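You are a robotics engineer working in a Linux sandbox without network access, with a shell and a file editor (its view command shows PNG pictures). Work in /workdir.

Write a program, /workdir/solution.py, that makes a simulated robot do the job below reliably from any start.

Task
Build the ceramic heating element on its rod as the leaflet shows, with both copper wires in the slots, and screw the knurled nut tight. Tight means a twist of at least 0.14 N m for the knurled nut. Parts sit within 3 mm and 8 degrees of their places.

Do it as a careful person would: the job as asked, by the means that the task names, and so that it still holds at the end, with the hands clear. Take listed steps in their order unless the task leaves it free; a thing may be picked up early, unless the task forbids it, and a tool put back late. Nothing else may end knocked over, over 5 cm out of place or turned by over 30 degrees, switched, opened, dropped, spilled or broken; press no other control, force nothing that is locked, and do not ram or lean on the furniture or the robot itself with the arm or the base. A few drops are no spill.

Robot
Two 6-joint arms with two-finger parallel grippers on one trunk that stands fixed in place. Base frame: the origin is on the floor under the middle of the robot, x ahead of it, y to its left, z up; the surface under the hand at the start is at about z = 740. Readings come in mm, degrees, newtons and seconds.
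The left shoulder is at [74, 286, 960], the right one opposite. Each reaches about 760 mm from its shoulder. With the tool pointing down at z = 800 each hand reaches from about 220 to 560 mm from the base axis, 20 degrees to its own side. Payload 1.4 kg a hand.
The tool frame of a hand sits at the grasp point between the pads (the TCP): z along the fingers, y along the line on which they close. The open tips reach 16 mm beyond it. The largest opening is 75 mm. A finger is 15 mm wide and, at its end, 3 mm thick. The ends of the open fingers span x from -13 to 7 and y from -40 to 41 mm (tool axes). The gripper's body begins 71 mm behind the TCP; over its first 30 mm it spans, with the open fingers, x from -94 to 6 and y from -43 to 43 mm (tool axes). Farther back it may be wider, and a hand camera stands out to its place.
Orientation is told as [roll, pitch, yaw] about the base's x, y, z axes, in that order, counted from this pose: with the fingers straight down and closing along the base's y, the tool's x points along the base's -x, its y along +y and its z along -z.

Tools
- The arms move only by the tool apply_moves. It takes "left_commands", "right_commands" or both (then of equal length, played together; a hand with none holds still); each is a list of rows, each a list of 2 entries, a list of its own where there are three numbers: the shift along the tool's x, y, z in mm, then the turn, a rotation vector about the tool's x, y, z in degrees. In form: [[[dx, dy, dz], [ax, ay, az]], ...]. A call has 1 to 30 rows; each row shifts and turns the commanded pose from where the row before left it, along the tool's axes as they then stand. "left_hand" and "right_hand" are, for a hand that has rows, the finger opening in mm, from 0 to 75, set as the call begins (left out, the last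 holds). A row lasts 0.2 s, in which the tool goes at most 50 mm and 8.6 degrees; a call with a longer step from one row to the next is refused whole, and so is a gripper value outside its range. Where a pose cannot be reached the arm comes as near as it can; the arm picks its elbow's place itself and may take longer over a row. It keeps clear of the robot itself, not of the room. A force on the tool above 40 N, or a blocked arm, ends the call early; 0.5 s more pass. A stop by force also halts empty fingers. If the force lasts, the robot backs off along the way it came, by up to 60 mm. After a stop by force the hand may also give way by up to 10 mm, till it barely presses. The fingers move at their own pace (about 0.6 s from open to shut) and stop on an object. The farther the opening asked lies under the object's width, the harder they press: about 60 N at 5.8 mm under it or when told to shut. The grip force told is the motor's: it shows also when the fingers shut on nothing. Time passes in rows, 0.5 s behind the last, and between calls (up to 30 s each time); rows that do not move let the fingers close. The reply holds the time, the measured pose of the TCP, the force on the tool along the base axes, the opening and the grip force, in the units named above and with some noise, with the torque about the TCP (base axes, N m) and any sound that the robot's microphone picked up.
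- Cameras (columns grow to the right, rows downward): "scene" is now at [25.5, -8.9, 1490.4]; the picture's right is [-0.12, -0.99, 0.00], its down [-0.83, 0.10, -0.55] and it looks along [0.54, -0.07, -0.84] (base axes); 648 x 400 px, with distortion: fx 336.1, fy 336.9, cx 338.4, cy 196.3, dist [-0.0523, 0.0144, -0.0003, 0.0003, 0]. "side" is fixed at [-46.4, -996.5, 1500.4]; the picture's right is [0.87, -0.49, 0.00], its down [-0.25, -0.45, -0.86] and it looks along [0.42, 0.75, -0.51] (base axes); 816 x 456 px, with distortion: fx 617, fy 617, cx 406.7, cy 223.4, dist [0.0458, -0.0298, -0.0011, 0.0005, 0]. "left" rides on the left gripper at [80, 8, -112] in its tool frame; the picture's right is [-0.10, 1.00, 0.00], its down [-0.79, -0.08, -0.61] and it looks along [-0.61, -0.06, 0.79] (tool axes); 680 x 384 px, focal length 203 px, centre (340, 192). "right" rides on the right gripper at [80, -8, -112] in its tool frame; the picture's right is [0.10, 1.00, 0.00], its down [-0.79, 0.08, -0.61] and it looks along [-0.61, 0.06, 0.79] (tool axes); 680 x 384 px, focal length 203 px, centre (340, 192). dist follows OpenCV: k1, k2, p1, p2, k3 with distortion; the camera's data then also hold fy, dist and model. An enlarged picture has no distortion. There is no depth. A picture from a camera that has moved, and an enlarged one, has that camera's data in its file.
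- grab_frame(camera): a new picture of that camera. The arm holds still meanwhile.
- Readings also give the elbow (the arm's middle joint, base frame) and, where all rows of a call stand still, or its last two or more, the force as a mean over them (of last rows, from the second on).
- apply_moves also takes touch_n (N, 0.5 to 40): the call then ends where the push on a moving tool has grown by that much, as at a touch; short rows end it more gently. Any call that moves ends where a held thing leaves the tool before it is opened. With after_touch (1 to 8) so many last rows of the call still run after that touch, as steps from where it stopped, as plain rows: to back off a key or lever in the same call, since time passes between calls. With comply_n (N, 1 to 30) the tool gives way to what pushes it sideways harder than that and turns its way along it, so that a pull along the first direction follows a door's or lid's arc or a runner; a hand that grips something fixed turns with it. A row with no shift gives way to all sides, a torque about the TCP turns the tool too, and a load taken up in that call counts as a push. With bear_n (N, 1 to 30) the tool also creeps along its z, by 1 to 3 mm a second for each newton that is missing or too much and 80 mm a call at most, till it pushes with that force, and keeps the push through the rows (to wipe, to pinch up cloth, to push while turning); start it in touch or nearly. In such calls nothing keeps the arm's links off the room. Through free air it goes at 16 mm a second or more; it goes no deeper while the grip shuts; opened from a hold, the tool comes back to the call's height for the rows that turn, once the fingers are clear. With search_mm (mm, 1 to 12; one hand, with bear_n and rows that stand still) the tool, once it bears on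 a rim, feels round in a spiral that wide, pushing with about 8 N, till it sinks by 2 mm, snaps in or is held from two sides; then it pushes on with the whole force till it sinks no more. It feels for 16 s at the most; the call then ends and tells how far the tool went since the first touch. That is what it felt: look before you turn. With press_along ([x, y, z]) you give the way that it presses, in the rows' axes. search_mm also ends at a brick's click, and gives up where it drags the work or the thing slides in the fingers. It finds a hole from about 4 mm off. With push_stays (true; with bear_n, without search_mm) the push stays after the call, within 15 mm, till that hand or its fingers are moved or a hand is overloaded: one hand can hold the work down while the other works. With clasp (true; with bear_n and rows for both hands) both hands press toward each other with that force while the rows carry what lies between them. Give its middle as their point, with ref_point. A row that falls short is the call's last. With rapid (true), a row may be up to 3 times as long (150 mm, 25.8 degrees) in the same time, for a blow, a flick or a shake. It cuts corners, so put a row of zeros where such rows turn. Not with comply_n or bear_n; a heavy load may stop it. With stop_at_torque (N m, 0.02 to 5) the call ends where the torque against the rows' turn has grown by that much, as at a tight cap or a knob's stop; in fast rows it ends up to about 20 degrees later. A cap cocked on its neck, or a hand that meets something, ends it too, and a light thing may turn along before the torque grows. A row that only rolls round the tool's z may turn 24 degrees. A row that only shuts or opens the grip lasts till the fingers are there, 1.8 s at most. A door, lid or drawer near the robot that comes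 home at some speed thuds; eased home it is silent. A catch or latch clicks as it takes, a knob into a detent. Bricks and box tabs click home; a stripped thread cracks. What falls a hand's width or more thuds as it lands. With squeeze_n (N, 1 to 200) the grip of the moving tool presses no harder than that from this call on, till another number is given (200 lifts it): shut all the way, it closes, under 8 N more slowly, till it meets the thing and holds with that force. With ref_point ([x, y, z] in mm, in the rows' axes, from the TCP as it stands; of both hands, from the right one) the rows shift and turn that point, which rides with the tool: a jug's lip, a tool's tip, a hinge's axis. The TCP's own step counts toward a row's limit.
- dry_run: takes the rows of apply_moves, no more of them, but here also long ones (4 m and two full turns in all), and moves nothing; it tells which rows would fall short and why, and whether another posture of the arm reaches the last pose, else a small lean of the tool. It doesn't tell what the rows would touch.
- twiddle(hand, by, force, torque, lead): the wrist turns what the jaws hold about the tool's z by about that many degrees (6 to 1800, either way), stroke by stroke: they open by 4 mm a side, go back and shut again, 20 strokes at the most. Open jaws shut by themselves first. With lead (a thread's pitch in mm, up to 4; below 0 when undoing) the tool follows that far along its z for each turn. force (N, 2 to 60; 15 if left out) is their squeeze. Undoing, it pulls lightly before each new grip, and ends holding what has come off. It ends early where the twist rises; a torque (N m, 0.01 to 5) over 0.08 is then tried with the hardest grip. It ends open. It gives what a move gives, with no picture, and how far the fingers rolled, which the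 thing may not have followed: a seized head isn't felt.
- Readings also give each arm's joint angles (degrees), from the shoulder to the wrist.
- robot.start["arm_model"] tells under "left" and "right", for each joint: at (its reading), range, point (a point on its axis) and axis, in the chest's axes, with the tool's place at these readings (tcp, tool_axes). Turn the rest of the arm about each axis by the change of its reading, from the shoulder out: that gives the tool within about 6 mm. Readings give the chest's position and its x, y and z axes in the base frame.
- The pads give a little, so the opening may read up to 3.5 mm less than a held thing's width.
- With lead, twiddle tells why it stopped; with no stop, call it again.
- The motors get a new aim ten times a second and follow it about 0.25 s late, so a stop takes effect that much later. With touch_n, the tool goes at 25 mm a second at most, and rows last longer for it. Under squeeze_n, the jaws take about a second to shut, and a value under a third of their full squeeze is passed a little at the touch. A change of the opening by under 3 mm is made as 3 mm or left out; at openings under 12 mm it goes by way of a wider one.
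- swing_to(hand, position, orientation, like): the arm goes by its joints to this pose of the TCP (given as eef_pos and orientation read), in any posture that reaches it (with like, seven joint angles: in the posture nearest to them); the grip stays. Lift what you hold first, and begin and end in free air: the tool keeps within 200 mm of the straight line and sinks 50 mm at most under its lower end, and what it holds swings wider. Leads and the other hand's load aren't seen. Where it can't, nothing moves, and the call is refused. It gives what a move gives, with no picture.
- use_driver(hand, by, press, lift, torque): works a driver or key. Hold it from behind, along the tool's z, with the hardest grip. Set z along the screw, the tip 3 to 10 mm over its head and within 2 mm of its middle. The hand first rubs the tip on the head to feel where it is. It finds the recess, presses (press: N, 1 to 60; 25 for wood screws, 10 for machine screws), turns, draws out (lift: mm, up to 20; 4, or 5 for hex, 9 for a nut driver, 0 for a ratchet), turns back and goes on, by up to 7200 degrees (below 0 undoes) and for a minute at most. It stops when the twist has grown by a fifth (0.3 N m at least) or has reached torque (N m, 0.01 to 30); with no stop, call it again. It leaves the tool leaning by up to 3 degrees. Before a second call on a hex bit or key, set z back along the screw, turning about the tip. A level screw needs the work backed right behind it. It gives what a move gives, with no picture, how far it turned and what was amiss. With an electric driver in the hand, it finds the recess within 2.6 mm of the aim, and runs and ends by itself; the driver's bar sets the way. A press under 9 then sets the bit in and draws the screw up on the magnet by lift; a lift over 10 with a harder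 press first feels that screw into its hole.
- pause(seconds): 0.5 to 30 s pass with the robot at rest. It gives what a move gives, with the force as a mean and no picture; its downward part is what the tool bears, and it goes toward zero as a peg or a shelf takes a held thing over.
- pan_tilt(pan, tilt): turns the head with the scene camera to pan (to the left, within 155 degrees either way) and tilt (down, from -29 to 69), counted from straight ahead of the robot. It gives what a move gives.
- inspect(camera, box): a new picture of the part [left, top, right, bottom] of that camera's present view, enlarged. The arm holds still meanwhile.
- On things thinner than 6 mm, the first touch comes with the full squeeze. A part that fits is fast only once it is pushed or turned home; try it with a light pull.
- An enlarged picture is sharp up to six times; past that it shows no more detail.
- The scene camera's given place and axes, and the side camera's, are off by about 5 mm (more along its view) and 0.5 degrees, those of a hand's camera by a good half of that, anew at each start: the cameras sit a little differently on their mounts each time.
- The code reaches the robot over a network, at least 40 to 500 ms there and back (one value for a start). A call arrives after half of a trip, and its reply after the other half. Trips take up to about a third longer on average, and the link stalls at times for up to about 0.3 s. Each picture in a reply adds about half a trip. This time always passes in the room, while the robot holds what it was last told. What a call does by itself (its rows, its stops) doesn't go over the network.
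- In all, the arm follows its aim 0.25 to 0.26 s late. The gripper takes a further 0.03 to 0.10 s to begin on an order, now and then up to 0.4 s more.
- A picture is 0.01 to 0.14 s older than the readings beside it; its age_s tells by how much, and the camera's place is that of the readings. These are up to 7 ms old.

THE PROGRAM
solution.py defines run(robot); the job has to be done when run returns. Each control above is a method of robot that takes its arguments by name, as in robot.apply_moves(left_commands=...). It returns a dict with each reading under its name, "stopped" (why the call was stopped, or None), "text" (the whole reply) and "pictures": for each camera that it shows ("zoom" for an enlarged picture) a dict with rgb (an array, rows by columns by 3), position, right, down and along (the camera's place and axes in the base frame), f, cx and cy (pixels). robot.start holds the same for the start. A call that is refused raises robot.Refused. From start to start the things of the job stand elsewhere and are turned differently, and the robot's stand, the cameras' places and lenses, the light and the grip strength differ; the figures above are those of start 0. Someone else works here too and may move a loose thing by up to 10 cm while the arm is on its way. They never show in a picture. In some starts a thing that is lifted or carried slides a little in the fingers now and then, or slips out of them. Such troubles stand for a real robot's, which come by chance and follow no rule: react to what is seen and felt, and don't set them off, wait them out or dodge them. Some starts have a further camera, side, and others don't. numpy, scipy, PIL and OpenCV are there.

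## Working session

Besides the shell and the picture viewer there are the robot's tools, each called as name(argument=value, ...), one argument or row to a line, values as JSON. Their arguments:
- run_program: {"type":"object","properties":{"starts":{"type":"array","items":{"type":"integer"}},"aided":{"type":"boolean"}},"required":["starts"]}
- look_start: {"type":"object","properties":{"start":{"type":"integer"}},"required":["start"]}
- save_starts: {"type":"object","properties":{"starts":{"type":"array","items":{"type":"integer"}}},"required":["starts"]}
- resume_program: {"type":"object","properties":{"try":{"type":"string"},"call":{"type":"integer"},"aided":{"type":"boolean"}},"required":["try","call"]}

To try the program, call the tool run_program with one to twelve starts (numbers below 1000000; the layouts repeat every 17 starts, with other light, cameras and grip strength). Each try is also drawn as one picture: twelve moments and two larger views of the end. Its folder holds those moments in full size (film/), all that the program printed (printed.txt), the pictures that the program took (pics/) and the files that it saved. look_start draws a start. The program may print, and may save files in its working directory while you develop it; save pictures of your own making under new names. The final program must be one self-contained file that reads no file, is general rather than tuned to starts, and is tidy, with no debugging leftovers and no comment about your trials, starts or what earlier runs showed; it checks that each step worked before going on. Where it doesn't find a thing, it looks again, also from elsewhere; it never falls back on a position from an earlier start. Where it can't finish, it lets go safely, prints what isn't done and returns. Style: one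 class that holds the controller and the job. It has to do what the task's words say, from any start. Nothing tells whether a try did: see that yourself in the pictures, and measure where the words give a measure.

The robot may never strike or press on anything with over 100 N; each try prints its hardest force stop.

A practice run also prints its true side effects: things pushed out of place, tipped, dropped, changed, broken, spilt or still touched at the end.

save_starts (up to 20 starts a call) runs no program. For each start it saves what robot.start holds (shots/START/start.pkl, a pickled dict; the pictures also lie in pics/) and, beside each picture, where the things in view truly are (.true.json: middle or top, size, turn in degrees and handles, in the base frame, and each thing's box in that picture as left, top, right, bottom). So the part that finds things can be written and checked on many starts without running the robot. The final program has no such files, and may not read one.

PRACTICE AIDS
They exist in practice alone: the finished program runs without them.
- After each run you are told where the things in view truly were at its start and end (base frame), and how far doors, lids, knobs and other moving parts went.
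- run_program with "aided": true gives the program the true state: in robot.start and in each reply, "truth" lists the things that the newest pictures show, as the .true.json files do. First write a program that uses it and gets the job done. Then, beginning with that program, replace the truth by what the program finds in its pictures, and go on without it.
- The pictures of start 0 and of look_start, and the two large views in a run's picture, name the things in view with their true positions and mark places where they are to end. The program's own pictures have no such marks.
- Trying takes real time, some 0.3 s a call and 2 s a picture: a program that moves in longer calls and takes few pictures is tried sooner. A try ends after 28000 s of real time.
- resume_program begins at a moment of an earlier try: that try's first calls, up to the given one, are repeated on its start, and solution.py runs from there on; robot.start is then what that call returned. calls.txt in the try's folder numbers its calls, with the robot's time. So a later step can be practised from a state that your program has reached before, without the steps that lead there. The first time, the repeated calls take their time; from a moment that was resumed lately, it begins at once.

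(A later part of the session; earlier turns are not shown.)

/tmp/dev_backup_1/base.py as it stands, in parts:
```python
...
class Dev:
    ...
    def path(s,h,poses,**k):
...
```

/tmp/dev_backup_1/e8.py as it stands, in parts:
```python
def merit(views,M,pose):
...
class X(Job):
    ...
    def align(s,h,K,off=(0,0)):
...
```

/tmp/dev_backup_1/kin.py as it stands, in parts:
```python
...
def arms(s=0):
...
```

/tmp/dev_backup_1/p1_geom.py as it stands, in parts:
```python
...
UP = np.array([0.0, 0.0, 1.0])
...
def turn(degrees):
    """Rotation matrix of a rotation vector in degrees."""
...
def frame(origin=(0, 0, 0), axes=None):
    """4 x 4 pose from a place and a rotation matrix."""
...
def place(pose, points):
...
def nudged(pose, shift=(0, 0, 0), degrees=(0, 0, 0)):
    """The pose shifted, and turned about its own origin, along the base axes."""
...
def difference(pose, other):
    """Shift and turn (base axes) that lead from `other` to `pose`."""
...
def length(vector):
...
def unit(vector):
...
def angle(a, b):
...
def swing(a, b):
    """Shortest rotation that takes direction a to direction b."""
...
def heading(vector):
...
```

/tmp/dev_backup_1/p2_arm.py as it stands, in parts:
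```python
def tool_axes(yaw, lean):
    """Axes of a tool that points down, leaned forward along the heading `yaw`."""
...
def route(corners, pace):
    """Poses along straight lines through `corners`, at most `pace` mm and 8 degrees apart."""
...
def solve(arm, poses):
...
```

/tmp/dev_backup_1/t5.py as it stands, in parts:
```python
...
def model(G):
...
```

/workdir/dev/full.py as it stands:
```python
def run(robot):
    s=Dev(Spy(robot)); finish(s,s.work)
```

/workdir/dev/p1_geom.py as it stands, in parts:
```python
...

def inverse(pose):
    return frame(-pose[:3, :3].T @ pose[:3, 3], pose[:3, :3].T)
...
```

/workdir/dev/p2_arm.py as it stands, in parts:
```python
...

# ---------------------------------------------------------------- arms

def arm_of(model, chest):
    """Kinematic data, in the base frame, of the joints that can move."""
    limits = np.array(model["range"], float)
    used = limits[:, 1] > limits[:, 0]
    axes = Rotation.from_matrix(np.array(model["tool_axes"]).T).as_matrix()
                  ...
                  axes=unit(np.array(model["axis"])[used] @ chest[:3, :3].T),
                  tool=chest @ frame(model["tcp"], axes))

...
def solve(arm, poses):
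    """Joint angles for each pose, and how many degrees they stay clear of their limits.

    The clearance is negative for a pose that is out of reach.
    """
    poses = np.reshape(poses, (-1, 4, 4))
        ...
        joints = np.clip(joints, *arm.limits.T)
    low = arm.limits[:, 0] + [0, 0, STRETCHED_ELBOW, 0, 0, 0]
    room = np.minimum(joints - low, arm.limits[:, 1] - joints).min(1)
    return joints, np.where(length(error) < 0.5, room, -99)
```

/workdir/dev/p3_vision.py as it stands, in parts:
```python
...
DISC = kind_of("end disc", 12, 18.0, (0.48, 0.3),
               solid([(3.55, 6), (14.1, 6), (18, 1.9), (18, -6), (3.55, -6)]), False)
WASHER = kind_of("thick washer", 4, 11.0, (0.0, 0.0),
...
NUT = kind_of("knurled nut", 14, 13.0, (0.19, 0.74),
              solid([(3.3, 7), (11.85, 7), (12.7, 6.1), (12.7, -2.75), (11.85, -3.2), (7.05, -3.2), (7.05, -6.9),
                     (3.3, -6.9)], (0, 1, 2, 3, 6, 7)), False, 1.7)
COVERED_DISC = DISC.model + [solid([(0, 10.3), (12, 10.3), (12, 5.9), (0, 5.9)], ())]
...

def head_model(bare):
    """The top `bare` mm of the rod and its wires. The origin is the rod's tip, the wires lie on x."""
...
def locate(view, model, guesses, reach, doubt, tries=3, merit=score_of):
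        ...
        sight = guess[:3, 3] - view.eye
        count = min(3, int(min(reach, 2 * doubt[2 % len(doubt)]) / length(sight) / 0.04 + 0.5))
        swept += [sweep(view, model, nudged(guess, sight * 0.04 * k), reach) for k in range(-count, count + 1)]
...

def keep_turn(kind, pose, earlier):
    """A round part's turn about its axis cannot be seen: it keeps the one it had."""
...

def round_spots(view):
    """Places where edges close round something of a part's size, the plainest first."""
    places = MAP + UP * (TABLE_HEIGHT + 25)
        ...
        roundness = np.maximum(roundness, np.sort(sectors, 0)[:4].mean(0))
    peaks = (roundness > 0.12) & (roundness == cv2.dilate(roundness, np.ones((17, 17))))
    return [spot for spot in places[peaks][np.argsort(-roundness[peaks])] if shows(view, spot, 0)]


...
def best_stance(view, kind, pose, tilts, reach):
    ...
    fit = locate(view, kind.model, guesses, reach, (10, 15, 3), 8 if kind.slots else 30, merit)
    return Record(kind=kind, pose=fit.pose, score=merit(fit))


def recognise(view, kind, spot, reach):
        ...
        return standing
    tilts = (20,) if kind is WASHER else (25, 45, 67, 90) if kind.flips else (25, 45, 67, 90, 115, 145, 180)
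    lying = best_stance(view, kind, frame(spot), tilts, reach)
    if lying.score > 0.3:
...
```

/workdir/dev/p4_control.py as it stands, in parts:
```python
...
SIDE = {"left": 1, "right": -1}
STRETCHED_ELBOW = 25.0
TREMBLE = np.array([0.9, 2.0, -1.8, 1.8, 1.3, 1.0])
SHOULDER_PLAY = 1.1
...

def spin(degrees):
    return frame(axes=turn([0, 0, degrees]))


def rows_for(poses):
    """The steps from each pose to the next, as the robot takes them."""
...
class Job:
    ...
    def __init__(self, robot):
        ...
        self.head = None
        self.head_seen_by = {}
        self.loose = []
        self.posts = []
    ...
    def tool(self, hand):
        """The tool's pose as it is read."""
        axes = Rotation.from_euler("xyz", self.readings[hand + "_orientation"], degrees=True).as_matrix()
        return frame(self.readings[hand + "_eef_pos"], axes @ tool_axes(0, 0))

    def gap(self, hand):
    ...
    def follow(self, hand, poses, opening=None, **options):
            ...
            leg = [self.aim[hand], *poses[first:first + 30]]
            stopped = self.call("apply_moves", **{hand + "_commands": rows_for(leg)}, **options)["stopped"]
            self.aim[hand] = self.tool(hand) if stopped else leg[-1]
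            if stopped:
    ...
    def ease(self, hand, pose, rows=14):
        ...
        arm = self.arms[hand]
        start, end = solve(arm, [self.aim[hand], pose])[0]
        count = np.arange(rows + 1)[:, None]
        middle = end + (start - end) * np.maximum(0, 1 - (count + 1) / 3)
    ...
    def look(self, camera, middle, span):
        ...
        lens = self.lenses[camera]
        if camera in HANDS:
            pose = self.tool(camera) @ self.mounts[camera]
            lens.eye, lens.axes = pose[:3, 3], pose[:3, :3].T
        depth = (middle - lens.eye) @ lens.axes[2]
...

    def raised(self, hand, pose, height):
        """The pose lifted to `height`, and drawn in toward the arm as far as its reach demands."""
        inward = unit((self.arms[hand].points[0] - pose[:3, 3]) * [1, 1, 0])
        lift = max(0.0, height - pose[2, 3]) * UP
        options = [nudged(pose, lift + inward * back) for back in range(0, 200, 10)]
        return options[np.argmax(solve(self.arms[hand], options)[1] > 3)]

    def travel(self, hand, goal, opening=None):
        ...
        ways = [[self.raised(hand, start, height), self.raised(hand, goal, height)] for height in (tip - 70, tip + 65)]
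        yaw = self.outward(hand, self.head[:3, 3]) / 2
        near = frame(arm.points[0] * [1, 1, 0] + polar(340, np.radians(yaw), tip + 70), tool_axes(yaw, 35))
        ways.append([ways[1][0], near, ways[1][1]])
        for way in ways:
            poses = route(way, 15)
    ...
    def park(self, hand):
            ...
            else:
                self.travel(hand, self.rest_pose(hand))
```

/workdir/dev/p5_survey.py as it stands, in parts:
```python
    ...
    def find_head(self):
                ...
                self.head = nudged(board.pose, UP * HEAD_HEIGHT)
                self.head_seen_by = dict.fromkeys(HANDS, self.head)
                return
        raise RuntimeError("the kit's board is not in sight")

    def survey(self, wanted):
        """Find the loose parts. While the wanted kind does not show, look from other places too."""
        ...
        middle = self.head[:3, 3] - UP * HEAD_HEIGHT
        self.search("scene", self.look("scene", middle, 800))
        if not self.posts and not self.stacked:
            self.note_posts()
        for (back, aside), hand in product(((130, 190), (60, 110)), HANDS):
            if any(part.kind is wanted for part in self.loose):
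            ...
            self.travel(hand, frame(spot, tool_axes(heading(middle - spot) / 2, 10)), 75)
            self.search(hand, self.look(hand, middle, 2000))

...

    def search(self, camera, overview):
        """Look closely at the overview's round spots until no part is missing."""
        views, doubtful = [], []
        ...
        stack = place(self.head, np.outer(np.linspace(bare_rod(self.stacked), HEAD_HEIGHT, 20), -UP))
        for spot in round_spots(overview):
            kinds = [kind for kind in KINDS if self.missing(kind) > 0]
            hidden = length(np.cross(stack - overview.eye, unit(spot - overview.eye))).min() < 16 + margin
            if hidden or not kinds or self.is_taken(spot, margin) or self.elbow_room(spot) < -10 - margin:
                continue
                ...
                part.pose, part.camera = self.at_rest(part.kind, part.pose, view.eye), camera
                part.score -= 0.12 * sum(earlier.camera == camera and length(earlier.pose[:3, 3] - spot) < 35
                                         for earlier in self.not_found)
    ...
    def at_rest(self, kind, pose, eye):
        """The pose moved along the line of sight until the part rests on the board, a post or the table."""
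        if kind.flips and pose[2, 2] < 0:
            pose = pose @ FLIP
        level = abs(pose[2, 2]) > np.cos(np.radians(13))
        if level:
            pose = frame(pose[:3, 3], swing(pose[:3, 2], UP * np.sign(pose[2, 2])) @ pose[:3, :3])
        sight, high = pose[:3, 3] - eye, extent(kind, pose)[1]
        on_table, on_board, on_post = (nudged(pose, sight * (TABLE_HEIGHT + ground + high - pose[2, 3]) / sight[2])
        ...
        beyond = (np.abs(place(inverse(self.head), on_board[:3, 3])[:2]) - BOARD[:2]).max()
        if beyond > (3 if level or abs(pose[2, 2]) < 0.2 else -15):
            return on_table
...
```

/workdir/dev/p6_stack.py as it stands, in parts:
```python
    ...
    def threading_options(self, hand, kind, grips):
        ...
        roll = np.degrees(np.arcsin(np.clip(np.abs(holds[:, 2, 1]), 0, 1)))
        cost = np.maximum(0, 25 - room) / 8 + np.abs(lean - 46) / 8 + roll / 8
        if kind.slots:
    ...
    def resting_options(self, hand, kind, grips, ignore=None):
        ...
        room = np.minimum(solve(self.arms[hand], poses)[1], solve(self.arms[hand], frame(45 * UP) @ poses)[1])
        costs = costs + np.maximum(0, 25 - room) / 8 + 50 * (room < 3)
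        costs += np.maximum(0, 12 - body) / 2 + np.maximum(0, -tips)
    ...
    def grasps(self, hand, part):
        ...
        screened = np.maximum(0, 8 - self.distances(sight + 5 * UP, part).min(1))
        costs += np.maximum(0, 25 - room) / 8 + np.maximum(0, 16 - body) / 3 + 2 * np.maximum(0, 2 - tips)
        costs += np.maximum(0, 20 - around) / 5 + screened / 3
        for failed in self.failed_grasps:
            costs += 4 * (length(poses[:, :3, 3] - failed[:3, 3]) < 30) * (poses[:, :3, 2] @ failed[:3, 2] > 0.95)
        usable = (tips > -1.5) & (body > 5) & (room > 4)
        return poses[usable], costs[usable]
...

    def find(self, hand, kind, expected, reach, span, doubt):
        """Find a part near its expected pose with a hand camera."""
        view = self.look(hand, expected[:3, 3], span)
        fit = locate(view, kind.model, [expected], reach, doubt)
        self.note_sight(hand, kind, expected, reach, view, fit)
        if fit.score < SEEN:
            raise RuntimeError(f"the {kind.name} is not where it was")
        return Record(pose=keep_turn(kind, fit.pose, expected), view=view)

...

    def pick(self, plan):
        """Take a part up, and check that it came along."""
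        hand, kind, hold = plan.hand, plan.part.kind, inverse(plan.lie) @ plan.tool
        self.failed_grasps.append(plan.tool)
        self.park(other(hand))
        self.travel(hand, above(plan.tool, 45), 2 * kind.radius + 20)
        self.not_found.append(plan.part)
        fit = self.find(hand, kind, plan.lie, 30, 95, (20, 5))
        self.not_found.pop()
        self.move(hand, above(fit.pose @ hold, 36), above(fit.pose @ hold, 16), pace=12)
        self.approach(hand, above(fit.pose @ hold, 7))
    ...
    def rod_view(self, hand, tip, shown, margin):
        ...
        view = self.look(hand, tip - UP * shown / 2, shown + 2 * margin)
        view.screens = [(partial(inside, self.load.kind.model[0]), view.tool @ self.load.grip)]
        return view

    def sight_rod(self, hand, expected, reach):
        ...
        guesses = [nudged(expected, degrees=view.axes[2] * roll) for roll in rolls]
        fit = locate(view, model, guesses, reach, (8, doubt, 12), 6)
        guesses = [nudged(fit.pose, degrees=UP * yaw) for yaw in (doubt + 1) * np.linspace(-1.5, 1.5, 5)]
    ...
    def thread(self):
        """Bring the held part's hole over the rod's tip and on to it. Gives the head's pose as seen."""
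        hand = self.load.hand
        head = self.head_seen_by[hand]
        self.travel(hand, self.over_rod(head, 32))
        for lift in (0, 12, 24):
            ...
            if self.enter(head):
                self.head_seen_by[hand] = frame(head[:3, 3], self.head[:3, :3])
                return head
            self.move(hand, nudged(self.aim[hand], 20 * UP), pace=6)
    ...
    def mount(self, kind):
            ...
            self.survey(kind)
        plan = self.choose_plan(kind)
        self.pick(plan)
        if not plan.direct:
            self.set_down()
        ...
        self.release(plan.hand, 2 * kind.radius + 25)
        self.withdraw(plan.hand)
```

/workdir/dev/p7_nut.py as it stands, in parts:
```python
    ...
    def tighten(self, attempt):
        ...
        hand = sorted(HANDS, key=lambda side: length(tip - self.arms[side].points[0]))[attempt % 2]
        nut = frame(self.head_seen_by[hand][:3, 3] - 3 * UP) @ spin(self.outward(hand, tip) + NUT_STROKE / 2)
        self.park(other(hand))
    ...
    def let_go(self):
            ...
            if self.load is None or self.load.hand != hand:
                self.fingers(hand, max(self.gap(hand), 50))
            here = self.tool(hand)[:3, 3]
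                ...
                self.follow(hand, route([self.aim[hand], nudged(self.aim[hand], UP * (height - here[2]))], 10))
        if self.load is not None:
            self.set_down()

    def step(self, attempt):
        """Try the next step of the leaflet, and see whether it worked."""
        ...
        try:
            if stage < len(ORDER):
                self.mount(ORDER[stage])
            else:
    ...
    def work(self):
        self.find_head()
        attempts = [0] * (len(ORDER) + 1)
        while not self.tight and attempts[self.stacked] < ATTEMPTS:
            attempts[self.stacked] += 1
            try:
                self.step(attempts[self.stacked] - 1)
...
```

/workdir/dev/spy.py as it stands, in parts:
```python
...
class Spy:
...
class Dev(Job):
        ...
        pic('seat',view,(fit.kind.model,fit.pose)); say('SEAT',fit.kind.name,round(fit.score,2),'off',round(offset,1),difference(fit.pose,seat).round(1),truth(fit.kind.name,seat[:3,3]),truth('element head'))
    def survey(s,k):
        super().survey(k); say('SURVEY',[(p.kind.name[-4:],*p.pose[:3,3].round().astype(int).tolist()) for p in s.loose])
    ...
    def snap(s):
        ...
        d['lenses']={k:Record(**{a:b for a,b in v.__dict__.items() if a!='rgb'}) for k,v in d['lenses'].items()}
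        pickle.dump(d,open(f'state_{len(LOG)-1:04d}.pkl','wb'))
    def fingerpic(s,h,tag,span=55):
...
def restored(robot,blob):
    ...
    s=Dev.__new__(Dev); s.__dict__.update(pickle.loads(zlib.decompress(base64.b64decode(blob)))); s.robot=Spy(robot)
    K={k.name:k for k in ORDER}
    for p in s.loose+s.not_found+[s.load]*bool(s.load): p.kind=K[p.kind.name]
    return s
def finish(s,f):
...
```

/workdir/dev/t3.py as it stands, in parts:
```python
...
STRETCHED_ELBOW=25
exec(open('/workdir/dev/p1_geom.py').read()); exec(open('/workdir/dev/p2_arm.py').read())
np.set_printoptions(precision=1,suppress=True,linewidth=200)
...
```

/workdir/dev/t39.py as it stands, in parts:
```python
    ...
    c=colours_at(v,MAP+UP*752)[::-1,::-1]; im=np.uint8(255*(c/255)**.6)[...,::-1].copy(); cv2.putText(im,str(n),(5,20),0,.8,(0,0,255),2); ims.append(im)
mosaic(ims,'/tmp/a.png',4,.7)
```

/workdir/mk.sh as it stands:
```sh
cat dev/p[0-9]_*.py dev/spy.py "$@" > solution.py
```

```bash
cd /workdir; mkdir -p bak; tar czf bak/before_align.tgz dev/p[0-9]_*.py dev/spy.py; python3 - <<'E'
def edit(p,*pairs):
    s=open(p).read()
    for a,b in pairs:
        assert s.count(a)==1,(p,a,s.count(a))
        s=s.replace(a,b)
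    open(p,'w').write(s)

edit('dev/p1_geom.py',('''def inverse(pose):''','''def spin(degrees):
    return frame(axes=turn([0, 0, degrees]))


def inverse(pose):'''))

edit('dev/p2_arm.py',
('''# ---------------------------------------------------------------- arms

''','''# ---------------------------------------------------------------- arms

SPARE_REACH = 8.0


'''),
('''tool=chest @ frame(model["tcp"], axes))''','''tool=chest @ frame(model["tcp"], axes), offset=np.zeros(3))'''),
('''    """Joint angles for each pose, and how many degrees they stay clear of their limits.

    The clearance is negative for a pose that is out of reach.
    """''','''    """Joint angles for each pose, and the room that the arm has there.

    That is the least of the joints' degrees from their limits and the mm that it can stretch with some to spare.
    """'''),
('''    low = arm.limits[:, 0] + [0, 0, STRETCHED_ELBOW, 0, 0, 0]
    room = np.minimum(joints - low, arm.limits[:, 1] - joints).min(1)
    return joints, np.where(length(error) < 0.5, room, -99)
''','''    stretch = length(np.diff(arm.points[1:4], axis=0)).sum() - length(points[:, 3] - points[:, 1])
    room = np.c_[joints - arm.limits[:, 0], arm.limits[:, 1] - joints, stretch - SPARE_REACH].min(1)
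    return joints, np.where(length(error) < 0.5, room, -99)


def strain(room):
    """The cost of a pose in which the arm has this much room."""
    return np.maximum(0, 25 - room) ** 2 / 90
'''))

edit('dev/p3_vision.py',
('solid([(3.55, 6), (14.1, 6), (18, 1.9), (18, -6), (3.55, -6)])','solid([(3.5, 5.95), (13.95, 5.95), (17.8, 1.9), (17.8, -5.95), (3.5, -5.95)])'),
('''[(3.3, 7), (11.85, 7), (12.7, 6.1), (12.7, -2.75), (11.85, -3.2), (7.05, -3.2), (7.05, -6.9),
                     (3.3, -6.9)]''','''[(3.3, 6.95), (11.75, 6.95), (12.6, 6.05), (12.6, -2.75), (11.75, -3.2), (7, -3.2), (7, -6.85),
                     (3.3, -6.85)]'''),
('count = min(3, int(','count = min(5, int('),
('''def keep_turn(kind, pose, earlier):''','''def outdo(view, kind, fit, doubt, merit=score_of):
    """The best of a fit and its look-alikes: the part with its slots elsewhere, or upside down."""
    turns = [spin(degrees) for degrees in range(15, 180, 15)] if kind.slots else [] if kind.flips else [FLIP]
    starts = [sweep(view, kind.model, fit.pose @ turned, 1 if kind.slots else 5, 1).pose for turned in turns]
    return max([fit, *(refine(view, kind.model, start, doubt, (4, 3, 2, 2)) for start in starts)], key=merit)


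def keep_turn(kind, pose, earlier):'''),
('''def round_spots(view):''','''def peaks(view, places, strength, least):
    """The places in view where `strength` has a peak, the strongest first."""
    found = (strength > least) & (strength == cv2.dilate(strength, np.ones((17, 17))))
    return [spot for spot in places[found][np.argsort(-strength[found])] if shows(view, spot, 0)]


def changed_spots(view, earlier):
    """Places that an earlier view showed otherwise."""
    places = MAP + UP * (TABLE_HEIGHT + 20)
    change = np.log(colours_at(view, places) + 15) - np.log(colours_at(earlier, places) + 15)
    change = length(cv2.GaussianBlur(change, (0, 0), 1) - cv2.GaussianBlur(change, (0, 0), 15))
    return peaks(view, places, cv2.GaussianBlur(change, (0, 0), 3), 0.07)


def round_spots(view):'''),
('''    """Places where edges close round something of a part's size, the plainest first."""''','''    """Places where edges close round something of a part's size."""'''),
('''    peaks = (roundness > 0.12) & (roundness == cv2.dilate(roundness, np.ones((17, 17))))
    return [spot for spot in places[peaks][np.argsort(-roundness[peaks])] if shows(view, spot, 0)]
''','''    return peaks(view, places, roundness, 0.12)
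'''),
('''    return Record(kind=kind, pose=fit.pose, score=merit(fit))
''','''    fit = outdo(view, kind, fit, (10, 8, 3), merit) if kind.slots else fit
    return Record(kind=kind, pose=fit.pose, score=merit(fit))
'''),
('''    tilts = (20,) if kind is WASHER else (25, 45, 67, 90) if kind.flips else (25, 45, 67, 90, 115, 145, 180)
''','''    tilts = (25, 45, 67, 90) if kind.flips else (25, 45, 67, 90, 115, 145, 180)
'''))

edit('dev/p4_control.py',
('STRETCHED_ELBOW = 25.0\n',''),
('''def spin(degrees):
    return frame(axes=turn([0, 0, degrees]))


''',''),
('''        self.head_seen_by = {}
''','''        self.first_overview = None
'''),
('''        """The tool's pose as it is read."""''','''        """The tool's pose as it is read, brought into line with the scene camera."""'''),
('''frame(self.readings[hand + "_eef_pos"], axes @ tool_axes(0, 0))
''','''frame(self.readings[hand + "_eef_pos"] + self.arms[hand].offset, axes @ tool_axes(0, 0))

    def shift_arm(self, hand, shift):
        """Correct all that is known of an arm's place. Nothing moves."""
        arm = self.arms[hand]
        arm.offset, arm.points = arm.offset + shift, arm.points + shift
        arm.tool, self.aim[hand] = nudged(arm.tool, shift), nudged(self.aim[hand], shift)
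'''),
('''            stopped = self.call("apply_moves", **{hand + "_commands": rows_for(leg)}, **options)["stopped"]
''','''            reply = self.call("apply_moves", **{hand + "_commands": rows_for(leg)}, **options)
            stopped = reply["stopped"] or "out of reach" in reply["text"] and f"the {hand} hand fell short"
'''),
('''        start, end = solve(arm, [self.aim[hand], pose])[0]
''','''        (start, end), room = solve(arm, [self.aim[hand], pose])
        if room.min() < 1 - SPARE_REACH:
            raise RuntimeError(f"the {hand} arm is at the end of its reach")
'''),
('''        if camera in HANDS:
            view.tool =''','''        if camera in HANDS:
            view.eye += self.arms[camera].offset
            view.tool ='''),
('''        """The pose lifted to `height`, and drawn in toward the arm as far as its reach demands."""
        inward = unit((self.arms[hand].points[0] - pose[:3, 3]) * [1, 1, 0])
        lift = max(0.0, height - pose[2, 3]) * UP
        options = [nudged(pose, lift + inward * back) for back in range(0, 200, 10)]
        return options[np.argmax(solve(self.arms[hand], options)[1] > 3)]
''','''        """The pose lifted to `height`, and drawn toward an easy one as far as the arm's reach demands."""
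        lifted = nudged(pose, max(0.0, height - pose[2, 3]) * UP)
        options = [lifted, *route([lifted, self.easy_pose(hand, self.outward(hand, pose[:3, 3]), lifted[2, 3])], 10)]
        return options[np.argmax(solve(self.arms[hand], options)[1] > 5)]
'''),
('''    def raised(self, hand, pose, height):''','''    def easy_pose(self, hand, yaw, height):
        """A pose in the middle of the arm's reach."""
        return frame(self.arms[hand].points[0] * [1, 1, 0] + polar(340, np.radians(yaw), height), tool_axes(yaw, 35))

    def raised(self, hand, pose, height):'''),
('''        yaw = self.outward(hand, self.head[:3, 3]) / 2
        near = frame(arm.points[0] * [1, 1, 0] + polar(340, np.radians(yaw), tip + 70), tool_axes(yaw, 35))
        ways.append([ways[1][0], near, ways[1][1]])
''','''        ways.append([ways[1][0], self.easy_pose(hand, self.outward(hand, self.head[:3, 3]) / 2, tip + 70), ways[1][1]])
'''))

edit('dev/p5_survey.py',
('''                self.head_seen_by = dict.fromkeys(HANDS, self.head)
''',''),
('''    def survey(self, wanted):''','''    def align(self, hand):
        """Let the hand's camera look at the bare rod, to learn how far the arm's readings are off."""
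        self.park(other(hand))
        for aside in (15, 30, 0):
            yaw = heading(self.head[:3, 1]) - aside * SIDE[hand]
            self.travel(hand, frame(self.head[:3, 3] + polar(-80, np.radians(yaw), 30), tool_axes(yaw, 35)))
            fit = self.sight_rod(hand, self.head, 45)
            if fit.score > SEEN:
                self.shift_arm(hand, self.head[:3, 3] - fit.pose[:3, 3])
                return

    def survey(self, wanted):'''),
('''        self.search("scene", self.look("scene", middle, 800))
        if not self.posts and not self.stacked:
            self.note_posts()
''','''        overview = self.look("scene", middle, 800)
        self.search("scene", overview, changed_spots(overview, self.first_overview or overview))
        if self.first_overview is None:
            self.first_overview = overview
            self.note_posts()
'''),
('''self.search(hand, self.look(hand, middle, 2000))''','''self.search(hand, self.look(hand, middle, 2000), [])'''),
('''    def search(self, camera, overview):
        """Look closely at the overview's round spots until no part is missing."""''','''    def search(self, camera, overview, changed):
        """Look closely at the changed spots, then at the round ones, until no part is missing."""'''),
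('''        for spot in round_spots(overview):
''','''        for spot in changed + [spot for spot in round_spots(overview) if self.elbow_room(spot) > -10 - margin]:
'''),
(''' or self.elbow_room(spot) < -10 - margin:''',':'),
('''                part.score -= 0.12 * sum(earlier''','''                part.score += 0.08 * any(spot is new for new in changed)
                part.score -= 0.15 * sum(earlier'''),
('''        if kind.flips and pose[2, 2] < 0:
            pose = pose @ FLIP
        level = abs(pose[2, 2]) > np.cos(np.radians(13))
        if level:
            pose = frame(pose[:3, 3], swing(pose[:3, 2], UP * np.sign(pose[2, 2])) @ pose[:3, :3])
''','''        pose = levelled(kind, pose)
'''),
('''(3 if level or abs(pose[2, 2]) < 0.2 else -15)''','''(-15 if 0.2 < abs(pose[2, 2]) < 0.99 else 3)'''))

edit('dev/p3_vision.py',('''def head_model(bare):''','''def levelled(kind, pose):
    """The pose with the part's upper face counted as its top, and made level if it nearly is."""
    if kind.flips and pose[2, 2] < 0:
        pose = pose @ FLIP
    if abs(pose[2, 2]) < np.cos(np.radians(13)):
        return pose
    return frame(pose[:3, 3], swing(pose[:3, 2], UP * np.sign(pose[2, 2])) @ pose[:3, :3])


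def head_model(bare):'''))

edit('dev/p6_stack.py',
('cost = np.maximum(0, 25 - room) / 8 + np.abs','cost = strain(room) + np.abs'),
('costs = costs + np.maximum(0, 25 - room) / 8 + 50 * (room < 3)','costs = costs + strain(room) + 50 * (room < 3)'),
('costs += np.maximum(0, 25 - room) / 8 + np.maximum(0, 16 - body)','costs += strain(room) + np.maximum(0, 16 - body)'),
('''            costs += 4 * (length(poses[:, :3, 3] - failed[:3, 3]) < 30) * (poses[:, :3, 2] @ failed[:3, 2] > 0.95)
        usable = (tips > -1.5) & (body > 5) & (room > 4)''','''            if length(failed.tool[:3, 3] - middle) < 30:
                costs += 3 * (poses[:, :3, 2] @ failed.tool[:3, 2] > 0.95) + 2 * (failed.hand == hand)
        usable = (tips > -1.5) & (body > 5) & (room > 0)'''),
('''    def find(self, hand, kind, expected, reach, span, doubt):
        """Find a part near its expected pose with a hand camera."""
        view = self.look(hand, expected[:3, 3], span)
        fit = locate(view, kind.model, [expected], reach, doubt)
''','''    def find(self, hand, kind, expected, reach, span, doubt, unsure=False):
        """Find a part near its expected pose with a hand camera. If `unsure`, try its look-alike poses too."""
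        view = self.look(hand, expected[:3, 3], span)
        fit = locate(view, kind.model, [expected], reach, doubt)
        fit = outdo(view, kind, fit, doubt) if unsure else fit
'''),
('''        return Record(pose=keep_turn(kind, fit.pose, expected), view=view)''','''        upright = expected if fit.pose[:3, 2] @ expected[:3, 2] > 0 else expected @ FLIP
        return Record(pose=keep_turn(kind, fit.pose, upright), view=view)'''),
('''    def pick(self, plan):
        """Take a part up, and check that it came along."""
        hand, kind, hold = plan.hand, plan.part.kind, inverse(plan.lie) @ plan.tool
        self.failed_grasps.append(plan.tool)
        self.park(other(hand))
        self.travel(hand, above(plan.tool, 45), 2 * kind.radius + 20)
        self.not_found.append(plan.part)
        fit = self.find(hand, kind, plan.lie, 30, 95, (20, 5))
        self.not_found.pop()
        self.move(''','''    def go_to_part(self, kind):
        """Bring a hand over a part of this kind. Gives the plan, once the hand's camera bears it out, and the fit."""
        for _ in range(4):
            plan = self.choose_plan(kind)
            hand, part = plan.hand, plan.part
            self.failed_grasps.append(plan)
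            self.park(other(hand))
            self.travel(hand, above(plan.tool, 45), 2 * kind.radius + 20)
            self.not_found.append(part)
            fit = self.find(hand, kind, plan.lie, 30, 95, (20, 5), unsure=True)
            self.not_found.pop()
            tool = fit.pose @ inverse(plan.lie) @ plan.tool
            room = solve(self.arms[hand], [tool, above(tool, 45)])[1].min()
            if length(difference(fit.pose, plan.lie)[3:]) < 14 and room > -3:
                return plan, fit
            part.pose = levelled(kind, nudged(fit.pose, UP * (part.pose[2, 3] - fit.pose[2, 3])))
        raise RuntimeError(f"the hands find no hold on the {kind.name}")

    def pick(self, plan, fit):
        """Take a part up, and check that it came along."""
        hand, kind, hold = plan.hand, plan.part.kind, inverse(plan.lie) @ plan.tool
        self.move('''),
('''        if fit.score < SEEN:
            raise RuntimeError(f"the {kind.name} does not show in the fingers")''','''        unmoved = length(difference(fit.pose, expected)[:3]) < 2
        if fit.score < SEEN - 0.14 * unmoved:
            raise RuntimeError(f"the {kind.name} does not show in the fingers")'''),
('''        view.screens = [(partial(inside, self.load.kind.model[0]), view.tool @ self.load.grip)]
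''','''        if self.load is not None:
            view.screens = [(partial(inside, self.load.kind.model[0]), view.tool @ self.load.grip)]
'''),
('(8, doubt, 12), 6)','(8, doubt, max(12, reach / 2)), 6)'),
('''        hand = self.load.hand
        head = self.head_seen_by[hand]
''','''        hand, head = self.load.hand, self.head
'''),
('''                self.head_seen_by[hand] = frame(head[:3, 3], self.head[:3, :3])
''',''),
('''        plan = self.choose_plan(kind)
        self.pick(plan)
''','''        plan, fit = self.go_to_part(kind)
        self.pick(plan, fit)
'''),
('''        self.withdraw(plan.hand)
''','''        self.withdraw(plan.hand)
        self.shift_arm(plan.hand, (self.head[:3, 3] - head[:3, 3]) / 2)
'''))

edit('dev/p7_nut.py',
('frame(self.head_seen_by[hand][:3, 3] - 3 * UP)','frame(tip - 3 * UP)'),
('max(self.gap(hand), 50))','np.clip(self.gap(hand), 50, 75))'),
('''        try:
            if stage < len(ORDER):''','''        if self.load is not None:
            self.let_go()
        try:
            if stage < len(ORDER):'''),
('''        self.find_head()
''','''        self.find_head()
        self.survey(ORDER[0])
        for hand in HANDS:
            self.align(hand)
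'''))
edit('dev/spy.py',('''    def survey(s,k):''','''    def shift_arm(s,hand,d):
        super().shift_arm(hand,d); say('ALIGN',hand,d.round(1),s.arms[hand].offset.round(1))
    def survey(s,k):'''),
("for p in s.loose+s.not_found+","for p in s.loose+s.not_found+[f.part for f in s.failed_grasps]+"),
("        pickle.dump(d,open(","        if s.first_overview: d['first_overview']=Record(**dict(s.first_overview.__dict__,rgb=cv2.imencode('.jpg',s.first_overview.rgb.round().astype(np.uint8),[1,95])[1]))\n        pickle.dump(d,open("),
("    K={k.name:k for k in ORDER}\n","    K={k.name:k for k in ORDER}\n    if s.first_overview: s.first_overview.rgb=cv2.imdecode(s.first_overview.rgb,1).astype(np.float32)\n"))
E
cat > dev/t48.py <<'E'
import sys,time; sys.path.insert(0,'dev')
from lib import *
L=load('025_start3')
v=view_of(L[14][3]['zoom']); t=time.time(); p=recognise(v,BOBBIN,np.array([406,178,765.]),24); print(p.score,heading(p.pose[:3,0]),time.time()-t)
v=view_of(L[52][3]['zoom']); f=locate(v,BOBBIN.model,[frame([404,177,766],turn([0,0,-160]))],30,(20,5)); print(f.score,heading(f.pose[:3,0])); f=outdo(v,BOBBIN,f,(20,5));print(f.score,heading(f.pose[:3,0]))
first=view_of(L[6][3]['zoom'])
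for i in (262,):
    v=view_of(L[i][3]['zoom']); print(np.array(changed_spots(v,first)))
    cv2.imwrite('/tmp/a.png',np.vstack([first.rgb,v.rgb])[...,::-1])
for i in range(263,282):
    if L[i][0]=='inspect':
        v=view_of(L[i][3]['zoom'])
        if shows(v,np.array([480,-265,762.]),25):
            p=recognise(v,WASHER,np.array([480,-265,762.]),24); print(i,p.score,p.pose[:3,3],angle(p.pose[:3,2],UP)); cv2.imwrite('/tmp/b.png',overlay(v,(WASHER.model,p.pose)))
E
python3 dev/t48.py; python3 mos.py /tmp/m.png 2 1 1.0 /tmp/a.png
```

```text
0.8227339090117176 50.57316965991981 0.3579442501068115
0.6369482575726001 -161.33131907722992
0.8840374798859632 -130.71036044685954
[[ 472. -560.  760.]
 [ 406. -526.  760.]
 [ 384. -504.  760.]
 [ 512. -560.  760.]
 [ 380. -560.  760.]
 [ 316. -560.  760.]
 [ 220. -402.  760.]
 [ 252. -382.  760.]
 [ 220. -282.  760.]
 [ 404.  184.  760.]
 [ 634. -196.  760.]
 [ 488.  154.  760.]
 [ 536.  198.  760.]
 [ 578.  -12.  760.]
 [ 454. -110.  760.]
 [ 580.   10.  760.]
 [ 384.  558.  760.]
 [ 404.  518.  760.]
 [ 486.  558.  760.]
 [ 288. -322.  760.]
 [ 538. -194.  760.]
 [ 616.   -2.  760.]
 [ 558. -216.  760.]
 [ 476. -260.  760.]
 [ 518.   14.  760.]
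 [ 220. -242.  760.]
 [ 654.    2.  760.]
 [ 426. -386.  760.]
 [ 586.  510.  760.]
 [ 664.  510.  760.]
 [ 516.  442.  760.]
 [ 486.  496.  760.]
 [ 464.  444.  760.]
 [ 546.  450.  760.]
 [ 676.  482.  760.]
 [ 542.  508.  760.]
 [ 512. -418.  760.]
 [ 530.  414.  760.]
 [ 564.  478.  760.]
 [ 418.  442.  760.]]
264 0.5516913319931936 [ 478.52 -264.93  760.52] 90.89257802000238
266 0.5725431756429069 [ 478.52 -264.89  760.57] 91.3062914267022[ WARN:0@1.535] global loadsave.cpp:1063 imwrite_ Unsupported depth image for selected encoder is fallbacked to CV_8U.
```

View /tmp/m.png

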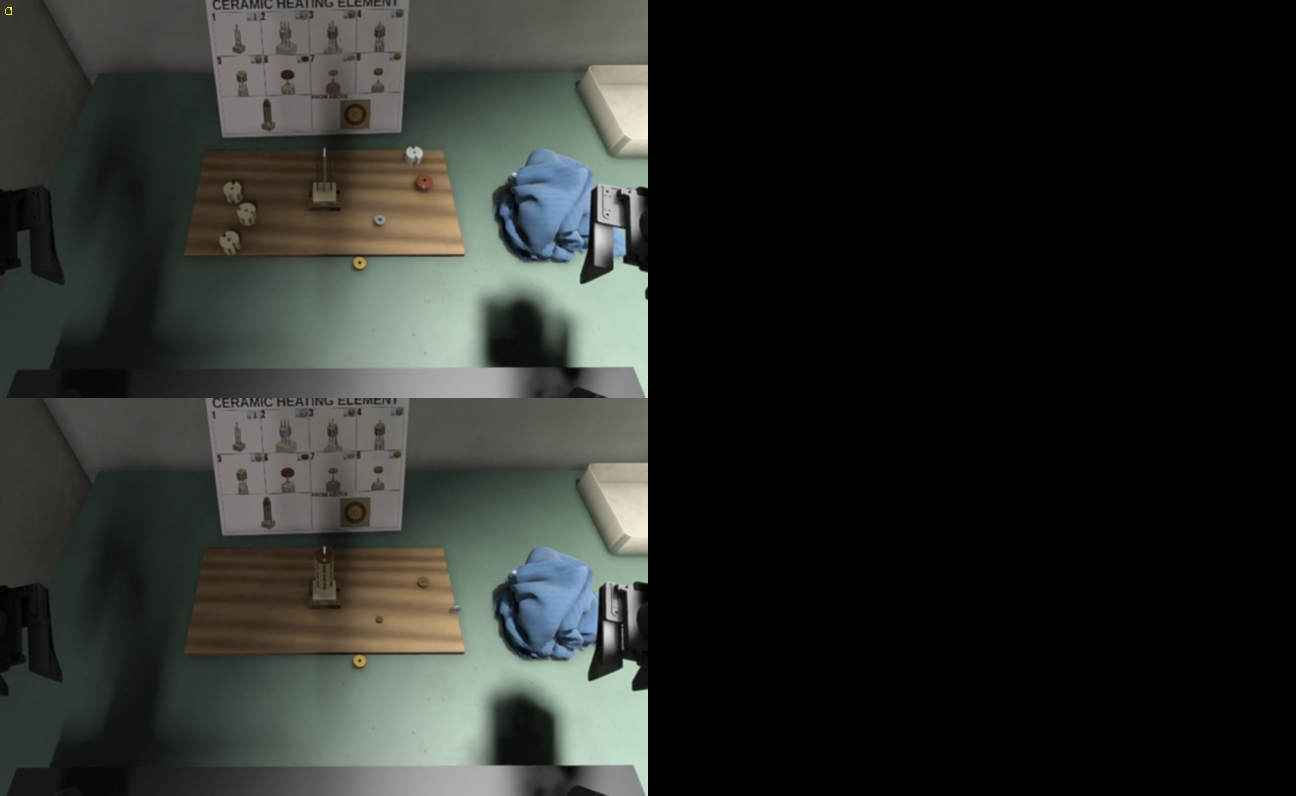

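```bash
cd /workdir; cat > dev/ed.py <<'E'
def edit(p,*pairs):
    s=open(p).read()
    for a,b in pairs:
        assert s.count(a)==1,(p,a,s.count(a))
        s=s.replace(a,b)
    open(p,'w').write(s)
E
python3 - <<'E'
import sys; sys.path.insert(0,'dev')
from ed import edit
edit('dev/p5_survey.py',
('''        for spot in changed + [spot for spot in round_spots(overview) if self.elbow_room(spot) > -10 - margin]:
''','''        changed = [spot for spot in changed if self.elbow_room(spot) > -40]
        for spot in changed + [spot for spot in round_spots(overview) if self.elbow_room(spot) > -10 - margin]:
'''))
edit('dev/p4_control.py',('self.travel(hand, self.rest_pose(hand))','self.travel(hand, self.rest_pose(hand), 75)'))
E
time python3 dev/t11.py; sh mk.sh dev/full.py
```

```text
0: acer l  -92 34 c5.7 | bbin r  29 46 c0.0 | bbin l  -45 46 c0.4 | bbin r REGRASP 27 46 c16.6 | disc r  -1 46 c0.0 | sher r  73 46 c1.0 |  nut r  60 46 c0.5 | 6
1: acer l  -94 46 c0.4 | bbin l  -19 46 c0.0 | bbin l  63 46 c0.2 | bbin r  42 46 c0.5 | disc r  58 46 c0.0 | sher r  1 46 c1.0 |  nut r  -61 46 c0.5 | 5
2: acer r  53 46 c0.0 | bbin r  20 46 c0.0 | bbin r  46 46 c0.0 | bbin r  -22 42 c5.4 | disc r  41 46 c0.0 | sher r  13 46 c1.0 |  nut r  -36 46 c0.5 | 4
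3: acer r  -44 42 c2.5 | bbin l  -61 46 c0.0 | bbin l  -44 46 c0.0 | bbin l  58 46 c0.0 | disc r  -2 46 c0.0 | sher l  -58 46 c1.0 |  nut l  10 46 c0.5 | 5
4: acer r  -79 34 c1.9 | bbin l  -57 46 c0.0 | bbin l  68 46 c0.6 | bbin r  59 50 c1.2 | disc r  58 46 c0.0 | sher l  -76 46 c1.0 |  nut l  19 46 c0.5 | 6
5: acer r  30 46 c2.4 | bbin l  -12 46 c0.3 | bbin l  1 42 c1.1 | bbin l REGRASP 0 0 c7.0 | disc r  4 46 c0.0 | sher l  -4 46 c1.0 |  nut r  25 46 c0.5 | 11
6: acer l  -20 46 c0.0 | bbin r  56 46 c0.0 | bbin l  -70 46 c3.7 | bbin l REGRASP 0 0 c7.0 | disc r  -2 46 c0.0 | sher l  -22 46 c1.0 |  nut r  -6 46 c0.5 | 11
7: acer l  -56 46 c0.8 | bbin l  -70 46 c0.0 | bbin r  -3 46 c0.5 | bbin l  6 46 c3.5 | disc r  4 46 c0.0 | sher l  -58 46 c1.0 |  nut l  -83 46 c0.5 | 6
8: acer l  -59 46 c0.3 | bbin l  53 46 c0.0 | bbin l  -25 46 c0.3 | bbin l  40 42 c0.5 | disc r  -8 46 c0.0 | sher r  103 46 c1.0 |  nut l  -110 46 c0.5 | 5
9: acer l  -80 46 c0.0 | bbin r  17 46 c0.0 | bbin r  34 46 c0.0 | bbin r  42 50 c6.6 | disc r  58 46 c0.0 | sher r  -29 46 c1.0 |  nut r  -80 12 c0.5 | 6
10: acer l  -104 46 c0.5 | bbin l  -87 46 c0.1 | bbin l  15 46 c0.0 | bbin l REGRASP 0 0 c7.0 | disc r  46 46 c0.0 | sher l  -15 46 c1.0 |  nut l  0 46 c0.5 | 16
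11: acer r  52 42 c1.4 | bbin r  61 46 c0.0 | bbin l  24 46 c0.7 | bbin r  94 34 c0.8 | disc r  4 46 c0.0 | sher r  -41 46 c1.0 |  nut r  3 46 c0.5 | 7
12: acer r  -44 46 c2.5 | bbin l  71 46 c0.0 | bbin l  32 46 c0.0 | bbin l  86 42 c0.5 | disc l  -28 46 c0.0 | sher r  -18 46 c1.0 |  nut l  -79 46 c0.5 | 7
13: acer l  27 46 c0.3 | bbin r  96 46 c0.7 | bbin l  29 46 c1.5 | bbin r REGRASP 29 42 c7.0 | disc r  -13 46 c0.0 | sher r  31 46 c1.0 |  nut r  -33 46 c0.5 | 7
14: acer l  -33 46 c0.0 | bbin l  -18 46 c0.0 | bbin l  66 46 c0.0 | bbin l REGRASP 53 24 c7.0 | disc r  -2 46 c0.0 | sher l  -10 46 c1.0 |  nut l  -12 46 c0.5 | 12
15: acer l  -24 46 c0.0 | bbin l  39 46 c0.0 | bbin r  15 46 c0.0 | bbin l  -1 42 c1.0 | disc r  51 46 c0.0 | sher r  6 46 c1.0 |  nut r  15 46 c0.5 | 6
16: acer l REGRASP -20 46 c7.9 | bbin l  -49 46 c0.0 | bbin l  -36 46 c0.4 | bbin l REGRASP 0 0 c7.0 | disc r  -2 46 c0.0 | sher r  61 46 c1.0 |  nut r  -11 24 c5.8 | 15
real	3m58.932s
user	3m58.924s
sys	0m2.266s
```

```bash
cd /workdir && ls && wc -l dev/p[0-9]_*.py dev/spy.py dev/full.py && cat mk.sh && ls runs | tail -30
```

```text
bak
blob.py
dev
mk.sh
mos.py
out.txt
pics
runs
shots
solution.py
start0
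   80 dev/p1_geom.py
   76 dev/p2_arm.py
  435 dev/p3_vision.py
  242 dev/p4_control.py
  119 dev/p5_survey.py
  354 dev/p6_stack.py
  130 dev/p7_nut.py
    9 dev/p9_run.py
   99 dev/spy.py
    2 dev/full.py
 1546 total
cat dev/p[0-9]_*.py dev/spy.py "$@" > solution.py
019_start18
019_start22
019_start26
019_start27
019_start28
019_start32
019_start33
020_start17
021_start0
021_start1
021_start16
021_start5
022_start0
022_start16
022_start36
022_start37
022_start38
022_start40
022_start41
022_start42
022_start46
022_start47
025_start0
025_start16
025_start2
025_start3
025_start4
025_start6
025_start7
025_start9
```

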